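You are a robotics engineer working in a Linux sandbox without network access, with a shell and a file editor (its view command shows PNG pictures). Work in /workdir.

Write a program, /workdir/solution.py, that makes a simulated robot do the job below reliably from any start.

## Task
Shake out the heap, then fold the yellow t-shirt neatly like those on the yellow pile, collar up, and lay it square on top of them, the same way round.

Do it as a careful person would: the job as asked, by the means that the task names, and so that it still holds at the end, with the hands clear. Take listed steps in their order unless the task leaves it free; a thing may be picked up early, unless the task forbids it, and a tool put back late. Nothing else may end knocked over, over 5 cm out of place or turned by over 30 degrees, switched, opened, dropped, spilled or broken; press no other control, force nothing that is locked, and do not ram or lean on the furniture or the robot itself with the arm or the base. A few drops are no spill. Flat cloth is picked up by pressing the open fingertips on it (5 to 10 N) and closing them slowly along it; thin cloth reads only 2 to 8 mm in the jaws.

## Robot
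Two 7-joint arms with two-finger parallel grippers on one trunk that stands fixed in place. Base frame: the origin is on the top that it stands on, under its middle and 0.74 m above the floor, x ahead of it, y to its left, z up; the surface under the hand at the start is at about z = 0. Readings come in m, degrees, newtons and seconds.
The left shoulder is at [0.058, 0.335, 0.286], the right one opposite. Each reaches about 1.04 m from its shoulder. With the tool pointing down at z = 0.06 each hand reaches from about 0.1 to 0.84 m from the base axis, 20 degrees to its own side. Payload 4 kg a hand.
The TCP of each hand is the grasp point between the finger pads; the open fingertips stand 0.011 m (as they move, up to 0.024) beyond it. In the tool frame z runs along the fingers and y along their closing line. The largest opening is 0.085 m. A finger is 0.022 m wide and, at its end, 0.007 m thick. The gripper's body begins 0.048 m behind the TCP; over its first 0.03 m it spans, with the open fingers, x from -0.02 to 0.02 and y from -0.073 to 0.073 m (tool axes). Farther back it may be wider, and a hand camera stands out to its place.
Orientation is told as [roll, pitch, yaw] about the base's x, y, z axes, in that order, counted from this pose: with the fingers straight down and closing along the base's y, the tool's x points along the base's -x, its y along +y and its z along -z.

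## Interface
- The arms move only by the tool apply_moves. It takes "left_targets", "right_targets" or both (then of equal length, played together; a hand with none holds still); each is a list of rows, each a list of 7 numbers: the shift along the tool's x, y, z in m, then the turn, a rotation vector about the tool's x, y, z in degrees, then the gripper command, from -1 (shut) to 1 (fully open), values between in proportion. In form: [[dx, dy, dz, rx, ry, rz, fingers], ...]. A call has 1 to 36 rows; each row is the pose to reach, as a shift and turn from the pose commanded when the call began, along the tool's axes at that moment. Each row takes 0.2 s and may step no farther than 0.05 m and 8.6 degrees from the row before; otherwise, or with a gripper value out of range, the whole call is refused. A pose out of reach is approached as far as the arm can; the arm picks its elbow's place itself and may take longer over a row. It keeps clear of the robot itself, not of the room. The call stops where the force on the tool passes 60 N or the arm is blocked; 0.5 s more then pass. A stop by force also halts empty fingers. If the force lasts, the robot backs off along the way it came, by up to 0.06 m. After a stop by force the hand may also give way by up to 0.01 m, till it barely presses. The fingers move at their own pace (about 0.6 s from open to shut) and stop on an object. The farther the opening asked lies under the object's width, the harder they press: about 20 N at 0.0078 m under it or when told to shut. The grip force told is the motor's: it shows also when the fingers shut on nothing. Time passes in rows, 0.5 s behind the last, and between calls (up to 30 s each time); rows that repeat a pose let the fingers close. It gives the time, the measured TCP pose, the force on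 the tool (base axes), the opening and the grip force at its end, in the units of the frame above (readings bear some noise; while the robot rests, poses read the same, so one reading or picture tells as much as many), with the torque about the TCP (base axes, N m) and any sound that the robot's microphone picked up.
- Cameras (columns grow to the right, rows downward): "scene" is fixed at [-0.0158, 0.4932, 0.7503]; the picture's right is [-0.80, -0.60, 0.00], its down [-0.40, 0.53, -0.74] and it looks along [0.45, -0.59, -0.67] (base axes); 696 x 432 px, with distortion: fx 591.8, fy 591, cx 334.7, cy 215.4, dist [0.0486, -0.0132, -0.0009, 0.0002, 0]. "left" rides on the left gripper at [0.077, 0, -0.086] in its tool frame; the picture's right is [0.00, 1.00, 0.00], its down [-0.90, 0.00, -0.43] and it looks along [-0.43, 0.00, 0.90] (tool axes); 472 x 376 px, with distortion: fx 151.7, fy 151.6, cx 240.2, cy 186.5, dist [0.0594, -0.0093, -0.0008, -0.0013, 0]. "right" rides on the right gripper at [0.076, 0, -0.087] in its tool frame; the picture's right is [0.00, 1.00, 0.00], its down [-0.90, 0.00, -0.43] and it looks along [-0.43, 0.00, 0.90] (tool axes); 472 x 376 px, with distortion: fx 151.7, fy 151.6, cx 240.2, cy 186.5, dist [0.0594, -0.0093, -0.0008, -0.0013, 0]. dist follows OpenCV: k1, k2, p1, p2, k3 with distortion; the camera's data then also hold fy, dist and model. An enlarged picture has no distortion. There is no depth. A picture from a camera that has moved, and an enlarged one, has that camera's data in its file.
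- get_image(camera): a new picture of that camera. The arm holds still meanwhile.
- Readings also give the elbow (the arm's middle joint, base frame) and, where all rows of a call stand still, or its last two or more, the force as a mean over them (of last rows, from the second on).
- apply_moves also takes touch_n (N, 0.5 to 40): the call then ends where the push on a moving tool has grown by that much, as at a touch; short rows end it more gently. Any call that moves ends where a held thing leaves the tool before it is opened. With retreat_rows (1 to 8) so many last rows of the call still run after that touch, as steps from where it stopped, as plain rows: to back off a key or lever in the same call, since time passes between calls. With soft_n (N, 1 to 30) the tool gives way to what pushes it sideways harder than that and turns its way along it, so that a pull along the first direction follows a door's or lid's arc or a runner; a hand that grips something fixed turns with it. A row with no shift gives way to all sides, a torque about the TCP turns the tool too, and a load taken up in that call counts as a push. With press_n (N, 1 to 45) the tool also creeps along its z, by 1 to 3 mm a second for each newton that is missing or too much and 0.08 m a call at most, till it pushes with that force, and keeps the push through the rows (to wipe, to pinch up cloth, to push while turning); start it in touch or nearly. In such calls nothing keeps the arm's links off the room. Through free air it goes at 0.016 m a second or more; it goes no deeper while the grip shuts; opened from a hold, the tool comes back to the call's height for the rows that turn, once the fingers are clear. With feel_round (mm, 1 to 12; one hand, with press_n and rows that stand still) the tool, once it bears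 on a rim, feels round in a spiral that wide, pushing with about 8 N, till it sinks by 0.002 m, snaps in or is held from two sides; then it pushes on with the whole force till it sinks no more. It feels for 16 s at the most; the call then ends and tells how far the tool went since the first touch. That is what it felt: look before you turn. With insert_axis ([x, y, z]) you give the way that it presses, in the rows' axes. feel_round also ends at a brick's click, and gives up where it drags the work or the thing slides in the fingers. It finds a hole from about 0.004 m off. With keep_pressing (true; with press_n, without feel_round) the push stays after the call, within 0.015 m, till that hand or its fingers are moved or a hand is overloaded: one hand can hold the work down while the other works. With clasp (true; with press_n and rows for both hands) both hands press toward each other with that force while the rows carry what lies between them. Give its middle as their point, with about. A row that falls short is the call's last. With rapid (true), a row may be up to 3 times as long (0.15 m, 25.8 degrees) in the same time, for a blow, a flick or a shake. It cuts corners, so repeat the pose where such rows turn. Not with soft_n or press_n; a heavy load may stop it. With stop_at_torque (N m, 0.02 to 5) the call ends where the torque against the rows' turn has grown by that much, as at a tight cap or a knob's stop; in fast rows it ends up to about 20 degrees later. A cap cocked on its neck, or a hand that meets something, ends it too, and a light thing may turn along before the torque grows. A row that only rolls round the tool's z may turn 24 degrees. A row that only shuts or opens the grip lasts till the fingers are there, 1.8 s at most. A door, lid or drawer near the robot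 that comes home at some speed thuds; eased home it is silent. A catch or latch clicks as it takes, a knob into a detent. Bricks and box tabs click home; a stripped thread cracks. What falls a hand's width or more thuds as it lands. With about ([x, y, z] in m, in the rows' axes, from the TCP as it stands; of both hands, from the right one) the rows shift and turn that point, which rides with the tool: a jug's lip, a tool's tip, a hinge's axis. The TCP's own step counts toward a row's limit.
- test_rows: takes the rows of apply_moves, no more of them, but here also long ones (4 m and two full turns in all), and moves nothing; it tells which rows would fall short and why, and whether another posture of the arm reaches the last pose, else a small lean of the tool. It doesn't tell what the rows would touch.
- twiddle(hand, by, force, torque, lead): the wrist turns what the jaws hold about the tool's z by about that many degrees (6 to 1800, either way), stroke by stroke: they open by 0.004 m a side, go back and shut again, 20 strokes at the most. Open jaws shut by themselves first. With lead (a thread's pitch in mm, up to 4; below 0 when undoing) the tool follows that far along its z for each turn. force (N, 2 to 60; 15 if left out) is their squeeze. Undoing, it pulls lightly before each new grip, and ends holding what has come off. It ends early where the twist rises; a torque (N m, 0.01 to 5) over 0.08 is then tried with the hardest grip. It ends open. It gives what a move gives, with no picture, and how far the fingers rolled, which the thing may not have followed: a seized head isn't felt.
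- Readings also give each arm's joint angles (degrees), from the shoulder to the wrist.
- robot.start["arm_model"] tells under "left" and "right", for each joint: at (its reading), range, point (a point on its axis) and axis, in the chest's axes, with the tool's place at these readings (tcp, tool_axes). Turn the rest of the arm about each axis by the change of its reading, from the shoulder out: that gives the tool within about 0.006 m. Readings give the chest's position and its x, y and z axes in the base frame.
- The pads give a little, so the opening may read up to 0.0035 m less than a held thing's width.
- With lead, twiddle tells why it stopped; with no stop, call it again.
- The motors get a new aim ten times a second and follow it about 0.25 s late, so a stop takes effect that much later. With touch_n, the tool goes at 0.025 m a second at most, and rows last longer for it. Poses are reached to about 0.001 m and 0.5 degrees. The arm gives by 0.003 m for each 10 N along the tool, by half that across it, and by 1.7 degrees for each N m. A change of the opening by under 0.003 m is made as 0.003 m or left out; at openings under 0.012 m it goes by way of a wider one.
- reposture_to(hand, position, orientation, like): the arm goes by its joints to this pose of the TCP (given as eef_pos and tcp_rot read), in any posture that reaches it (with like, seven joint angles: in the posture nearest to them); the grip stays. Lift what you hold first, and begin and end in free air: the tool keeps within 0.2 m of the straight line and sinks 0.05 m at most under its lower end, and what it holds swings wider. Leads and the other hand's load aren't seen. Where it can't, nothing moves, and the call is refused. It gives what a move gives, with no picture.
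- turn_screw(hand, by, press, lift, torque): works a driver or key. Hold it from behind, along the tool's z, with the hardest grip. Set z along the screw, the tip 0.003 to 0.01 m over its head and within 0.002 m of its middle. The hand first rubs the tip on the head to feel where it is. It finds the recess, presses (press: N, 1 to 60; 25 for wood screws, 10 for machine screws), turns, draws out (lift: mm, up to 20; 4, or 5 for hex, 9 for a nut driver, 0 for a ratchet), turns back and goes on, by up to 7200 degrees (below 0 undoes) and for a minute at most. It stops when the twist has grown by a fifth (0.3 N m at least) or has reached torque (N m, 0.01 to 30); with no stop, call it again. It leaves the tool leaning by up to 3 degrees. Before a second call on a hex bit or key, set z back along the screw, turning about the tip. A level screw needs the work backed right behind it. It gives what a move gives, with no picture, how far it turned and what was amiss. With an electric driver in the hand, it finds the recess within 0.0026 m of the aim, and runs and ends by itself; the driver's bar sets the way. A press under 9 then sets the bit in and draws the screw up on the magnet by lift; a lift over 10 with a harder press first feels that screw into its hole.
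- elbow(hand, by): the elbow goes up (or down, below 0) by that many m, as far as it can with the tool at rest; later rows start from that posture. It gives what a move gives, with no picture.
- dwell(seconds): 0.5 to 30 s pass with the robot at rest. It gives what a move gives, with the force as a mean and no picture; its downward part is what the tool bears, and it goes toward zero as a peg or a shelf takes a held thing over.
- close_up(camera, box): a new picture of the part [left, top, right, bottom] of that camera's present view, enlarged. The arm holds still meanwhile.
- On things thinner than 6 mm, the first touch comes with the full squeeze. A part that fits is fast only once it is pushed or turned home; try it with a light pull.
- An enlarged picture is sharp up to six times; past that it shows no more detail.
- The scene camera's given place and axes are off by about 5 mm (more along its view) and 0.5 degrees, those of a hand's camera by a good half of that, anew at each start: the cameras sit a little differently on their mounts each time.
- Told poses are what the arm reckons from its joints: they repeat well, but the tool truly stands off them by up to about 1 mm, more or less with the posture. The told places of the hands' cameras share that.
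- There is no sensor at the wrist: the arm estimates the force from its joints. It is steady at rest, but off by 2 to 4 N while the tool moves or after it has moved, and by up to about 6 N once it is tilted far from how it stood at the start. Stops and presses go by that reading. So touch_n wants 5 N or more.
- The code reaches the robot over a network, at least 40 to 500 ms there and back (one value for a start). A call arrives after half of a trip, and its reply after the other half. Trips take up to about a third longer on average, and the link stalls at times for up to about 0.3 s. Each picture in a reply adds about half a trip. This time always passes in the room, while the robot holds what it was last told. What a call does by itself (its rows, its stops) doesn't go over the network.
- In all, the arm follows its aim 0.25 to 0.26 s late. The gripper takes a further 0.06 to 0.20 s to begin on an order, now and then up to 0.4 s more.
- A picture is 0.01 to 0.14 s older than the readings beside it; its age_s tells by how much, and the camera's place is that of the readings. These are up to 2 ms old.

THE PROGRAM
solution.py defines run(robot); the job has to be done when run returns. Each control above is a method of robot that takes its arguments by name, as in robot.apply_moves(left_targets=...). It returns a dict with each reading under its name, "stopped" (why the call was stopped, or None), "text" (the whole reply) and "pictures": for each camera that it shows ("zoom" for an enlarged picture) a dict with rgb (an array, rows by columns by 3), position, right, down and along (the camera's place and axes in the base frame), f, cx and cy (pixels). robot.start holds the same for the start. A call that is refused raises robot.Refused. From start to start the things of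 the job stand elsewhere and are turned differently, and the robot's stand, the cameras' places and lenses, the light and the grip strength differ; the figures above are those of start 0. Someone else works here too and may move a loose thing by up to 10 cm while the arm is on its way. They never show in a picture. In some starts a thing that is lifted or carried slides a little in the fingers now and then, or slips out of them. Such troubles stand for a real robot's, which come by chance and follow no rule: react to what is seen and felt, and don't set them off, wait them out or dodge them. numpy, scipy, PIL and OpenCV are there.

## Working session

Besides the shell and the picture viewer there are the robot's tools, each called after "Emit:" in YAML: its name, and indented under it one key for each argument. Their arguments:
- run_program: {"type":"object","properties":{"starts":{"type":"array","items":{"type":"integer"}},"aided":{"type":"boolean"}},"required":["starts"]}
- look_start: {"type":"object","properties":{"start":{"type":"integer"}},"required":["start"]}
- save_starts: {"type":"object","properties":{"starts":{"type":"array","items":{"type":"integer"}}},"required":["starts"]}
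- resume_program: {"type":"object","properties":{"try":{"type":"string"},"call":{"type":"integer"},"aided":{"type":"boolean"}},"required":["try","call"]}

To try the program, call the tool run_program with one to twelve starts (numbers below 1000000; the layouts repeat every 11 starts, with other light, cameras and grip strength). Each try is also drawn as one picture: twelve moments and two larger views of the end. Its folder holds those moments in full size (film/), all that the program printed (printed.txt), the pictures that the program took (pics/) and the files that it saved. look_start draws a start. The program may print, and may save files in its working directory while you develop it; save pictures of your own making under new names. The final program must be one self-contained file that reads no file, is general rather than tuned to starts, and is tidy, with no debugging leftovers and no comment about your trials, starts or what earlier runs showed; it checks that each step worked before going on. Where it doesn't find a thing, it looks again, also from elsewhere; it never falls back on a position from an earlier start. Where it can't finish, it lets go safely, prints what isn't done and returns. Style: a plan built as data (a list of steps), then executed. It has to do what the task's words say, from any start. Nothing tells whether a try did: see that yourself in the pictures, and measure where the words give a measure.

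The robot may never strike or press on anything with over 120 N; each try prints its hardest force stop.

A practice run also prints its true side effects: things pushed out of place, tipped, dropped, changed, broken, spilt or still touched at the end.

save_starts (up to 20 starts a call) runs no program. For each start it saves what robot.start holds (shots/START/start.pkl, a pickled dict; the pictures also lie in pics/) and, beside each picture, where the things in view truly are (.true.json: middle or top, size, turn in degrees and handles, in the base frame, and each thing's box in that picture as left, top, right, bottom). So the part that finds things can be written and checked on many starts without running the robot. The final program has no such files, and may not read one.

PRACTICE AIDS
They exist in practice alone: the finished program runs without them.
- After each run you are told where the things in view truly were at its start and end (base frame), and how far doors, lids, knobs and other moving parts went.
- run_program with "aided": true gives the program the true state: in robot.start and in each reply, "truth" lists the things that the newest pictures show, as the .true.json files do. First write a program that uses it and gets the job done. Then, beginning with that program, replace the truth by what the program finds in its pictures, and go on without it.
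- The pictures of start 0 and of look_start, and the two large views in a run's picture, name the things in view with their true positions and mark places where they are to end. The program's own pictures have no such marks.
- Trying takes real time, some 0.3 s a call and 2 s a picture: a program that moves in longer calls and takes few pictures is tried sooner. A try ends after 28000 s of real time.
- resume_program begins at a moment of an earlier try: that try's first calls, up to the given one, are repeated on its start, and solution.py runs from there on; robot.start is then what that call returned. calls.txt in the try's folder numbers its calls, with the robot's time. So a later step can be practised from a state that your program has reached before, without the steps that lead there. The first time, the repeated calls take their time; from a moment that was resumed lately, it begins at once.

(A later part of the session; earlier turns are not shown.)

```bash
cd /workdir && ls && wc -l src/*.py
```

```text
__pycache__
build.sh
core.py
dev.py
dev2.py
dev_main.py
e1.py
e2.py
e3.py
e4.py
ed.py
fake.py
fake4.py
fin.py
fin2.py
fk.sh
flips.py
fp.py
gap.py
geo.py
hemlaid.py
hf.py
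hooks.py
kin.py
last.py
lg.py
old_survey.py
pics
pl.py
rig0.py
runs
shots
show.py
solution.py
src
start0
strip.py
sub.py
t_arm.py
t_hc.py
t_ik.py
t_lay.py
t_map.py
t_neck.py
t_neck2.py
t_neck3.py
t_st.py
t_tr.py
t_w.py
tmp
tools.py
var.py
wd.py
   69 src/a_base.py
  388 src/b_arms.py
   93 src/c_see.py
  113 src/d_room.py
  228 src/e_cloth.py
  210 src/f_haul.py
  112 src/g_layout.py
  132 src/h_handle.py
  235 src/i_job.py
 1580 total
```

View /workdir/tmp/m.png

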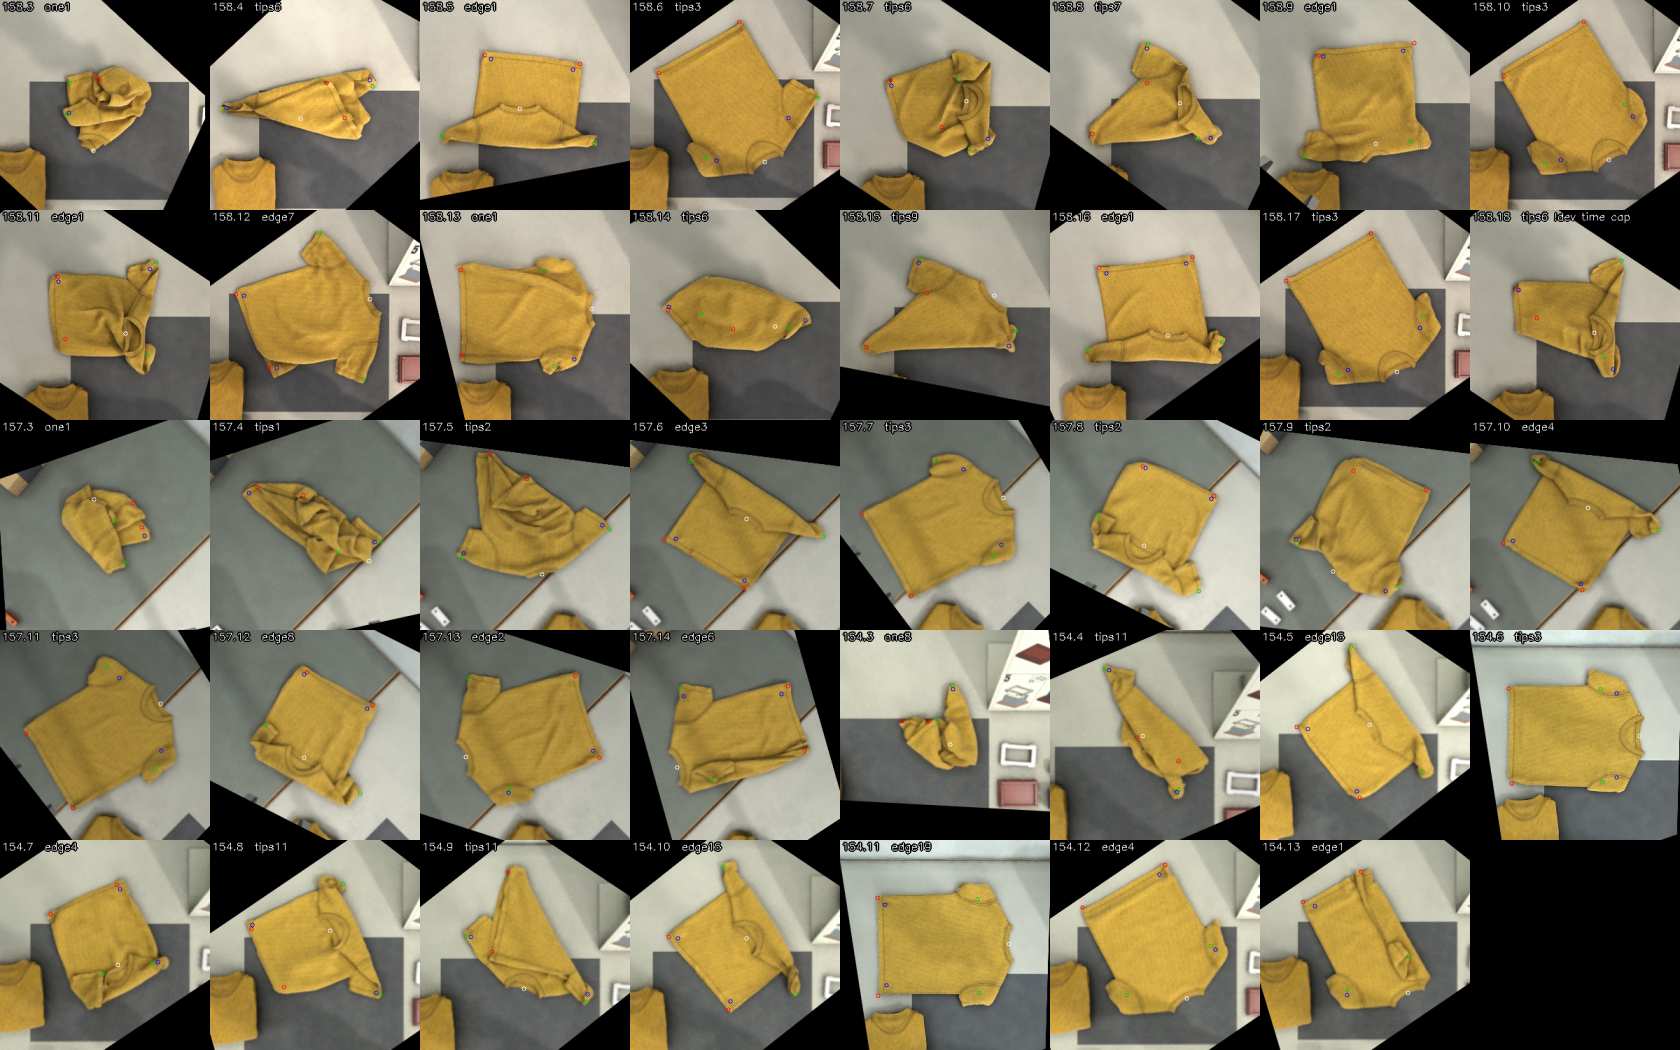

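```bash
cd /workdir && cat src/a_base.py src/b_arms.py
```

```text
"""Shake out a heaped t-shirt, fold it and lay it on the pile, collar up.

Lengths are in metres and angles in degrees, in the base frame. A hand's pose is
(x, y, z, yaw, lean x, lean y): where its closed fingertips are, how it is turned about the
vertical, and how far its fingers point away from straight down, toward x and y.
"""
import contextlib
import itertools
from collections import namedtuple
from functools import partial

import cv2
import numpy as np
from scipy import ndimage
from scipy.interpolate import interp1d
from scipy.linalg import block_diag
from scipy.spatial.transform import Rotation
from scipy.stats import theilslopes

HANDS = ("left", "right")
SIDES = np.array([1.0, -1.0])


class Trouble(Exception):
    """A step did not work."""


# ---------------------------------------------------------------- plane geometry

def vec(*values):
    return np.array(values, float)


def length(v):
    return np.linalg.norm(v, axis=-1)


def unit(v):
    return v / np.maximum(length(v), 1e-9)[..., None]


def dot(a, b):
    return (a * b).sum(-1)


def across(v):
    """The vector turned a quarter turn to the left."""
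    return np.stack([-v[..., 1], v[..., 0]], -1)


def bearing(v):
    return np.degrees(np.arctan2(v[..., 1], v[..., 0]))


def toward(angle):
    return np.stack([np.cos(np.radians(angle)), np.sin(np.radians(angle))], -1)


def wrapped(angle, about=0.0):
    return about + (angle - about + 180) % 360 - 180


def raised(xy, z):
    return np.concatenate([xy, np.broadcast_to(z, xy.shape[:-1])[..., None]], -1)


def excess(value):
    return np.maximum(value, 0.0)


# ---------------------------------------------------------------- the arms

SHOULDERS = vec((0.058, 0.335, 0.286), (0.058, -0.335, 0.286))
UPPER_ARM, FOREARM = 0.421, 0.314
FINGERTIP = 0.024                    # closed fingertips beyond the TCP
WRIST = 0.31 + FINGERTIP             # wrist centre behind the fingertips
WIDE_OPEN = 0.085
JOINT_ENDS = vec(165, 120, 60, 141, 150, 113, 165)   # beyond these an arm is about to wind up
# Balls that enclose a hand: x, y, z in tool axes from the fingertips, and radius.
HAND_BALLS = vec((0, 0.022, -0.014, 0.013), (0, -0.022, -0.014, 0.013),
                 (0, 0.034, -0.05, 0.018), (0, -0.034, -0.05, 0.018),
                 (0, 0.044, -0.09, 0.024), (0, -0.044, -0.09, 0.024),
                 (0.072, 0, -0.125, 0.03), (0.055, 0, -0.21, 0.04), (0, 0, -0.135, 0.044),
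                 (0, 0, -0.195, 0.047), (0, 0, -0.265, 0.047), (0, 0, -WRIST, 0.052))
FOREARM_BALLS, UPPER_ARM_BALLS = (0.25, 0.5, 0.75, 1), (0.2, 0.4, 0.6, 0.8)
RADII = np.r_[HAND_BALLS[:, 3], 0.045, 0.045, 0.045, 0.055, 0.05, 0.05, 0.05, 0.05]
SHY_RADII = RADII + 0.022 * (np.arange(len(RADII)) >= len(HAND_BALLS))   # toward the other arm
LOWER_ARM = slice(0, 16)
UP = vec(0, 0, 1)
# The robot's fixed parts as capsules (end, end, radius): two columns and the post.
TRUNK = [(vec(0.06, 0.33, 0), vec(0.06, 0.33, 0.29), 0.052),
         (vec(0.06, -0.33, 0), vec(0.06, -0.33, 0.29), 0.052),
         (vec(0, 0, 0), vec(0, 0, 0.03), 0.052),
         (vec(0.02, 0, 0.06), vec(-0.1, 0, 0.06), 0.04),
         (vec(0.01, 0, 0.07), vec(-0.19, 0, 0.92), 0.028)]

# How far a pose may stray from its aim at unit cost: in place, upward, in yaw, in lean across
# the closing line and in lean along it.
LOOSE = (0.15, 0.15, 120, 40, 40)
VIEWING = (0.03, 0.03, 120, 8, 8)
CARRYING = (0.001, 0.01, 30, 30, 30)
LAYING = (0.001, 0.005, 15, 15, 15)
PINCHING = (0.001, 0.001, 8, 7, 1.5)
PLUCKING = (0.001, 0.001, 70, 20, 1.5)
FIXED = (1e-4, 1e-4, 0.05, 0.05, 0.05)

Aim = namedtuple("Aim", "pose slack")


def aim(xy, z, yaw, slack, lean=(0, 0)):
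    return Aim(vec(*xy, z, yaw, *lean), slack)


def tool_axes(pose):
    """The tool's x, y and z axes as the rows of a matrix."""
    lean = np.radians(pose[..., 4:6])
    tilt = length(lean)[..., None]
    sine, versine = np.sinc(tilt / np.pi), np.sinc(tilt / (2 * np.pi)) ** 2 / 2
    level = toward(pose[..., 3])
    axes = []
    for axis in (-level, across(level)):
        share = dot(lean, axis)[..., None]
        axes.append(np.concatenate([axis - versine * share * lean, sine * share], -1))
    return np.stack(axes + [np.concatenate([lean * sine, -np.cos(tilt)], -1)], -2)


def natural_yaw(hand, xy):
    """The yaw at which the last joint is in the middle of its range."""
    return bearing(xy - SHOULDERS[hand, :2]) + 180


def crossing(left, right):
    """How far the line between the hands is turned from that which keeps each arm on its side."""
    middle = (left + right) / 2
    natural = unit(middle - SHOULDERS[1, :2]) - unit(middle - SHOULDERS[0, :2])
    return wrapped(bearing(left - right) - bearing(natural))


def posture(poses, elbows):
    """Both arms, with the elbows toward given ways: enclosing balls, reach, and the wrist's
    bend, its margin against flipping over and its twist."""
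    axes = tool_axes(poses)
    hand = poses[..., None, :3] + HAND_BALLS[:, :3] @ axes
    wrist = hand[..., -1, :]
    reach, out = length(wrist - SHOULDERS), unit(wrist - SHOULDERS)
    span = np.clip(reach, 0.15, UPPER_ARM + FOREARM - 0.005)[..., None]
    along = (span ** 2 + UPPER_ARM ** 2 - FOREARM ** 2) / (2 * span)
    aside = unit(elbows - out * dot(out, elbows)[..., None])
    elbow = SHOULDERS + out * along + aside * np.sqrt(excess(UPPER_ARM ** 2 - along ** 2))
    links = [wrist + (elbow - wrist) * part for part in FOREARM_BALLS]
    links += [elbow + (SHOULDERS - elbow) * part for part in UPPER_ARM_BALLS]
    forearm = unit(wrist - elbow)
    bend = np.degrees(np.arccos(np.clip(dot(forearm, axes[..., 2, :]), -1, 1)))
    hinge, plain = np.cross(forearm, axes[..., 2, :]), np.cross(aside, out)
    margin = np.degrees(np.arctan2(dot(hinge, plain), dot(forearm, axes[..., 2, :]))
                        + 0.6 * abs(dot(plain, axes[..., 2, :])))
    hinge = hinge * dot(hinge, plain)[..., None] + 0.05 * plain
    twist = np.degrees(np.arctan2(dot(hinge, axes[..., 0, :]), -dot(hinge, axes[..., 1, :])))
    twist = wrapped(twist, poses[..., 3] - bearing(out) - 180)
    return np.concatenate([hand, np.stack(links, -2)], -2), reach, bend, margin, twist


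def trunk_distance(points):
    gaps = []
    for start, end, radius in TRUNK:
        part = np.clip(dot(points - start, end - start) / dot(end - start, end - start), 0, 1)
        gaps.append(length(points - start - part[..., None] * (end - start)) - radius)
    return np.min(gaps, 0)


def crowding(balls, room, gap=0.018):
    """How much too near the arms are to the robot's fixed parts, the table and the room."""
    lower, radii = balls[..., LOWER_ARM, :], RADII[LOWER_ARM]
    terms = [excess(gap - trunk_distance(lower) + radii) / 0.005,
             excess(0.008 - lower[..., 2:, 2] + radii[2:]) / 0.004]
    return np.concatenate(terms + (room.crowding(lower, radii) if room else []), -1)


def strain(poses, room, elbows=UP, caution=0):
    """How far pairs of poses go beyond the arms' limits and clearances; about 1 is harmless."""
    balls, reach, bend, margin, twist = posture(poses, elbows)
    left, right = balls[..., 0, :, :], balls[..., 1, :, :]
    squares = (dot(left, left)[..., None] + dot(right, right)[..., None, :]
               - 2 * left @ right.swapaxes(-1, -2))
    apart = np.sqrt(excess(squares)) - SHY_RADII[:, None] - SHY_RADII
    gap = 0.018 + 0.01 * caution
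    terms = [excess(reach - 0.695 + 0.01 * caution) / 0.005, excess(0.285 - reach) / 0.006,
             excess(bend - 106 + 4 * caution) / 2.5, excess(27 - margin) / 5,
             excess(abs(twist) - 135 + 15 * caution) / 8, twist / 250,
             excess(abs(crossing(poses[..., 0, :2], poses[..., 1, :2])) - 105) / 6,
             excess(gap - apart.min(-1)) / 0.004, excess(gap - apart.min(-2)) / 0.004,
             excess(length(poses[..., 4:]) - 80) / 2, crowding(balls, room, gap)]
    return np.concatenate([term.reshape(poses.shape[:-2] + (-1,)) for term in terms], -1)


def descend(misfit, smooth, shift):
    """Lowers the squares of the misfits of a path's shifts, and their roughness, by damped steps."""
    def cost(trial):
        return (misfit(trial) ** 2).sum() + trial.ravel() @ smooth @ trial.ravel()

    best, damping = cost(shift), 0.3
    for _ in range(40):
        now = misfit(shift)
        slope = (misfit(shift + 1e-3 * np.eye(12)[:, None]) - now).transpose(1, 0, 2) / 1e-3
        matrix = smooth + block_diag(*(slope @ slope.transpose(0, 2, 1)))
        gradient = (slope @ now[..., None]).ravel() + smooth @ shift.ravel()
        while damping < 1e4:
            change = np.linalg.solve(matrix + damping * np.eye(len(matrix)), -gradient)
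            trial = shift + change.reshape(shift.shape) / max(1, abs(change).max() / 1.2)
            gain = best - cost(trial)
            if gain > 0:
                shift, best, damping = trial, best - gain, damping / 3
                break
            damping = damping * 5 + 0.05
        if gain < 0.002 * best + 0.01:
            break
    return shift, best


def fit_path(aims, straining, stiffness=1.0):
    """Poses as near to the aims (a list of pairs) as the strain allows, and what they cost."""
    wanted = np.array([[one.pose for one in pair] for pair in aims])
    place, rise, turn, sideways, along = np.array([[one.slack for one in pair] for pair in aims]).T.swapaxes(1, 2)
    scale = vec(0.04, 0.04, 0.04, 18, 14, 14)
    level_aim = toward(wanted[..., 3])

    def poses_at(shift):
        return wanted + shift.reshape(shift.shape[:-1] + (2, 6)) * scale

    def misfit(shift):
        poses = poses_at(shift)
        off, level = poses - wanted, toward(poses[..., 3])
        return np.concatenate([
            off[..., 0] / place, off[..., 1] / place, off[..., 2] / np.where(off[..., 2] < 0, place, rise),
            off[..., 3] / turn,
            (dot(poses[..., 4:], level) - dot(wanted[..., 4:], level_aim)) / sideways,
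            (dot(poses[..., 4:], across(level)) - dot(wanted[..., 4:], across(level_aim))) / along,
            straining(poses)], -1)

    steps = np.kron(np.diff(np.eye(len(aims)), axis=0), np.eye(12)) * stiffness
    upright = -wanted * (np.arange(6) > 3) * (along[..., None] > 5) / scale
    fits = []
    for start in (0 * upright, upright):
        fits.append(descend(misfit, steps.T @ steps, start.reshape(-1, 12)))
        if fits[-1][1] < 25:
            break
    shift, cost = min(fits, key=lambda fit: fit[1])
    return poses_at(shift), cost


def finer(path, parts):
    ticks = np.arange(len(path))
    return interp1d(ticks, path, axis=0)(np.linspace(0, ticks[-1], parts * ticks[-1] + 1))


class Joints:
    """Foresees where the elbows go: the arms follow the hands with the least joint motion."""

    def __init__(self, start):
        self.at, self.points, self.axes, self.tcp, self.tool = (
            np.array([start["arm_model"][name][key] for name in HANDS])
            for key in ("at", "point", "axis", "tcp", "tool_axes"))
        self.chest = vec(*start["chest position"])

    def forward(self, angles):
        """The joints' points and axes, the TCP and the tool's axes, of both arms."""
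        turns = (self.axes * (angles - self.at)[..., None]).reshape(-1, 3)
        turns = Rotation.from_rotvec(-turns, degrees=True).as_matrix().reshape(2, 7, 3, 3)
        turn, shift, points, axes = np.eye(3), self.chest, [], []
        for k in range(7):
            points.append(self.points[:, k, None] @ turn + shift)
            axes.append(self.axes[:, k, None] @ turn)
            turn = turns[:, k] @ turn
            shift = points[-1] - self.points[:, k, None] @ turn
        return np.hstack(points), np.hstack(axes), self.tcp[:, None] @ turn + shift, self.tool @ turn

    def along(self, angles, path):
        """The ways from shoulder to elbow and the joint angles at each pose of a path."""
        elbows, track = [], []
        for before, pose in zip(np.concatenate([path[:1], path]), path):
            for part in (0.25, 0.5, 0.75, 1):
                points, axes, tcp, tool = self.forward(angles)
                goal = before + (pose - before) * part
                wanted = tool_axes(goal)
                error = np.c_[goal[:, :3] - FINGERTIP * wanted[:, 2] - tcp[:, 0],
                              np.cross(tool, wanted).sum(1) / 2]
                slopes = np.concatenate([np.cross(axes, tcp - points), axes], -1)
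                push = np.linalg.solve(slopes.swapaxes(1, 2) @ slopes + 2e-4 * np.eye(6), error[..., None])
                angles = angles + np.degrees(slopes @ push)[..., 0]
                angles[:, 3] = np.maximum(angles[:, 3], 20)
            elbows.append(self.forward(angles)[0][:, 3] - SHOULDERS)
            track.append(angles)
        return np.array(elbows), np.array(track)


class Arms:
    """Moves the two hands along paths that keep clear of the robot and the room."""

    def __init__(self, robot):
        self.robot = robot
        self.reading = robot.start
        self.joints = Joints(robot.start)
        self.room = None
        self.opening = vec(*(self.width(hand) for hand in (0, 1)))

    def width(self, hand):
        return self.reading[HANDS[hand] + "_gripper_width"]

    def force(self, hand):
        return vec(*self.reading[HANDS[hand] + "_wrist_force"])

    def angles(self):
        return np.array([self.reading[name + "_joint angles"] for name in HANDS], float)

    def poses(self):
        poses = np.zeros((2, 6))
        for hand, name in enumerate(HANDS):
            turn = Rotation.from_euler("xyz", self.reading[name + "_tcp_rot"], degrees=True)
            axes = (turn.as_matrix() * vec(-1, 1, -1)).T
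            pose = poses[hand]
            pose[:3] = vec(*self.reading[name + "_eef_pos"]) + FINGERTIP * axes[2]
            pose[4:] = unit(axes[2, :2]) * np.degrees(np.arccos(np.clip(-axes[2, 2], -1, 1)))
            yaw = bearing(tool_axes(pose)[:2] @ axes[0] * vec(1, -1))
            twist = self.angles()[hand, 6] * (2 * hand - 1)
            pose[3] = wrapped(yaw, natural_yaw(hand, (pose[:3] - WRIST * axes[2])[:2]) + twist)
        return poses

    def play(self, poses, openings=None, hands=(0, 1), **options):
        """Runs through pairs of poses, one row each. Tells whether they were in reach."""
        poses = np.array(poses)
        openings = np.broadcast_to(self.opening if openings is None else openings, (len(poses), 2))
        while len(poses):
            now = self.poses()
            turned = abs(poses[:, :, 3:] - now[:, 3:]).sum(-1).max(-1)
            count = max(1, min(36, np.argmax(np.append(turned, 999) > 170)))
            rows = {}
            for hand in hands:
                start, axes = tool_axes(now[hand]), tool_axes(poses[:count, hand])
                shift = poses[:count, hand, :3] - now[hand, :3] - FINGERTIP * (axes[:, 2] - start[2])
                turn = Rotation.from_matrix(start @ axes.transpose(0, 2, 1)).as_rotvec(degrees=True)
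                fingers = np.clip(2 * openings[:count, hand] / WIDE_OPEN - 1, -1, 1)
                rows[HANDS[hand] + "_targets"] = np.c_[shift @ start.T, turn, fingers].tolist()
            self.reading = self.robot.apply_moves(**rows, **options)
            self.opening = openings[count - 1].copy()
            if "out of reach" in self.reading["text"] or "arm near" in str(self.reading["stopped"]):
                return False
            if self.reading["stopped"]:
                raise Trouble(str(self.reading["stopped"]))
            poses, openings = poses[count:], openings[count:]
        return True

    def follow(self, path, speed=1.0, opening=None, rest=0):
        """Goes through the poses of a path in even rows. Tells whether the hands arrived."""
        now = self.poses()
        now[:, 3] = wrapped(now[:, 3], path[0, :, 3])
        path = np.concatenate([[now], path[1:]])
        steps = np.diff(path, axis=0)
        rows = np.maximum(length(steps[..., :3]) / (0.044 * speed), length(steps[..., 3:]) / 7.2)
        clock = np.r_[0, np.cumsum(rows.max(-1) + 1e-6)]
        ticks = np.linspace(0, clock[-1], int(np.ceil(clock[-1])) + 1)[1:]
        self.play(interp1d(clock, path, axis=0)(np.r_[ticks, [clock[-1]] * rest]), opening)
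        off = self.poses() - path[-1]
        return length(off[:, :3]).max() < 0.01 and length(off[:, 4:]).max() < 6

    def plan(self, route, caution):
        """A path along a route of {hand: aim}; a hand without an aim only keeps out of the way.

        Also gives the stage that each pose leads to; None for both if there is no clear way.
        """
        last = [Aim(pose, FIXED) for pose in self.poses()]
        aims, stages = [last], [0]
        for number, stage in enumerate(route):
            goal = [stage.get(hand, Aim(last[hand].pose, LOOSE)) for hand in (0, 1)]
            steps = np.array([b.pose - a.pose for a, b in zip(last, goal)])
            count = int(max(length(steps[:, :3]).max() / 0.07, length(steps[:, 3:]).max() / 25)
                        * (1 + caution / 2)) + 1
            for k in range(1, count):
                aims.append([Aim(a.pose + step * k / count, np.maximum(a.slack, b.slack))
                             for a, b, step in zip(last, goal, steps)])
            aims.append(goal)
            stages += [number] * count
            last = goal
        path, _ = fit_path(aims, partial(strain, room=self.room, caution=caution))
        strains = strain(finer(path, 3), self.room).max(-1)
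        return (path, stages) if strains.max() < max(4, strains[0] + 1) else (None, None)

    def clear_run(self, path):
        """How many steps of a path the arms can take before a sinking elbow strains them."""
        elbows, angles = self.joints.along(self.angles(), path)
        strains = np.maximum(strain(path, self.room, elbows).max(-1),
                             2.5 + (abs(angles) - JOINT_ENDS).max((1, 2)) / 3)
        harmless = strains < np.maximum(strain(path, self.room).max(-1) + 1, 2.5)
        return np.argmin(np.append(harmless[1:], False))

    def safe_part(self, step):
        """The pose up to which a step can be taken before an elbow swings against something."""
        path = finer(step, 6)
        balls = posture(path, self.joints.along(self.angles(), path)[0])[0]
        nearness = crowding(balls, self.room).max((1, 2))
        count = np.argmin(np.append(nearness[1:] < max(3.5, nearness[0]), False))
        return path[count] if count else None

    def walk(self, path, **options):
        """Follows a path, raising the elbows where needed. Tells whether the hands arrived."""
        while len(path) > 1:
            steps = self.clear_run(path)
            if steps < min(2, len(path) - 1) and self.raise_elbows():
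                steps = self.clear_run(path)
            if not steps:
                pose, steps = self.safe_part(path[:2]), 1
                if pose is None:
                    return False
                if not np.allclose(pose, path[1]):
                    path = np.insert(path, 1, pose, axis=0)
            if not self.follow(path[:steps + 1], **options):
                return False
            path = path[steps:]
        return True

    def go(self, route, **options):
        """Follows a route; plans anew, with wider margins, where an arm falls short."""
        for caution in range(3):
            path, stages = self.plan(route, caution)
            if path is None:
                continue
            if self.walk(path, **options):
                return
            reached = length(path[..., :3] - self.poses()[:, :3]).sum(-1).argmin()
            route = route[stages[min(reached + 1, len(path) - 1)]:]
            self.raise_elbows()
        raise Trouble("the arms found no way")

    def raise_elbows(self):
        """Tells whether an elbow was low enough to be raised."""
        highest = posture(self.poses(), UP)[0][:, LOWER_ARM.stop - 1, 2]
        gains = highest - [self.reading[name + "_elbow"][2] for name in HANDS]
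        for hand in np.flatnonzero(gains > 0.006):
            self.reading = self.robot.elbow(hand=HANDS[hand], by=float(gains[hand]))
        return gains.max() > 0.006

    def untwist(self):
        """Brings arms whose joints have wound up back to their plain posture, high in free air."""
        for hand, name in enumerate(HANDS):
            angles, pose = self.angles()[hand], self.poses()[hand]
            if abs(angles[[2, 4]]).max() > 55 or angles[5] < 0:
                wrist = pose[:3] - WRIST * tool_axes(pose)[2]
                heading = natural_yaw(hand, wrist[:2]) - 180
                sense, twist = 2 * hand - 1, wrapped(pose[3] - heading - 180)
                like = vec(heading * sense, 0, 0, angles[3], 0, 90, twist * sense)
                with contextlib.suppress(self.robot.Refused):
                    self.reading = self.robot.reposture_to(
                        hand=name, position=self.reading[name + "_eef_pos"],
                        orientation=self.reading[name + "_tcp_rot"], like=like.tolist())

    def picture(self, hand):
        return self.robot.get_image(camera=HANDS[hand])["pictures"][HANDS[hand]]
```

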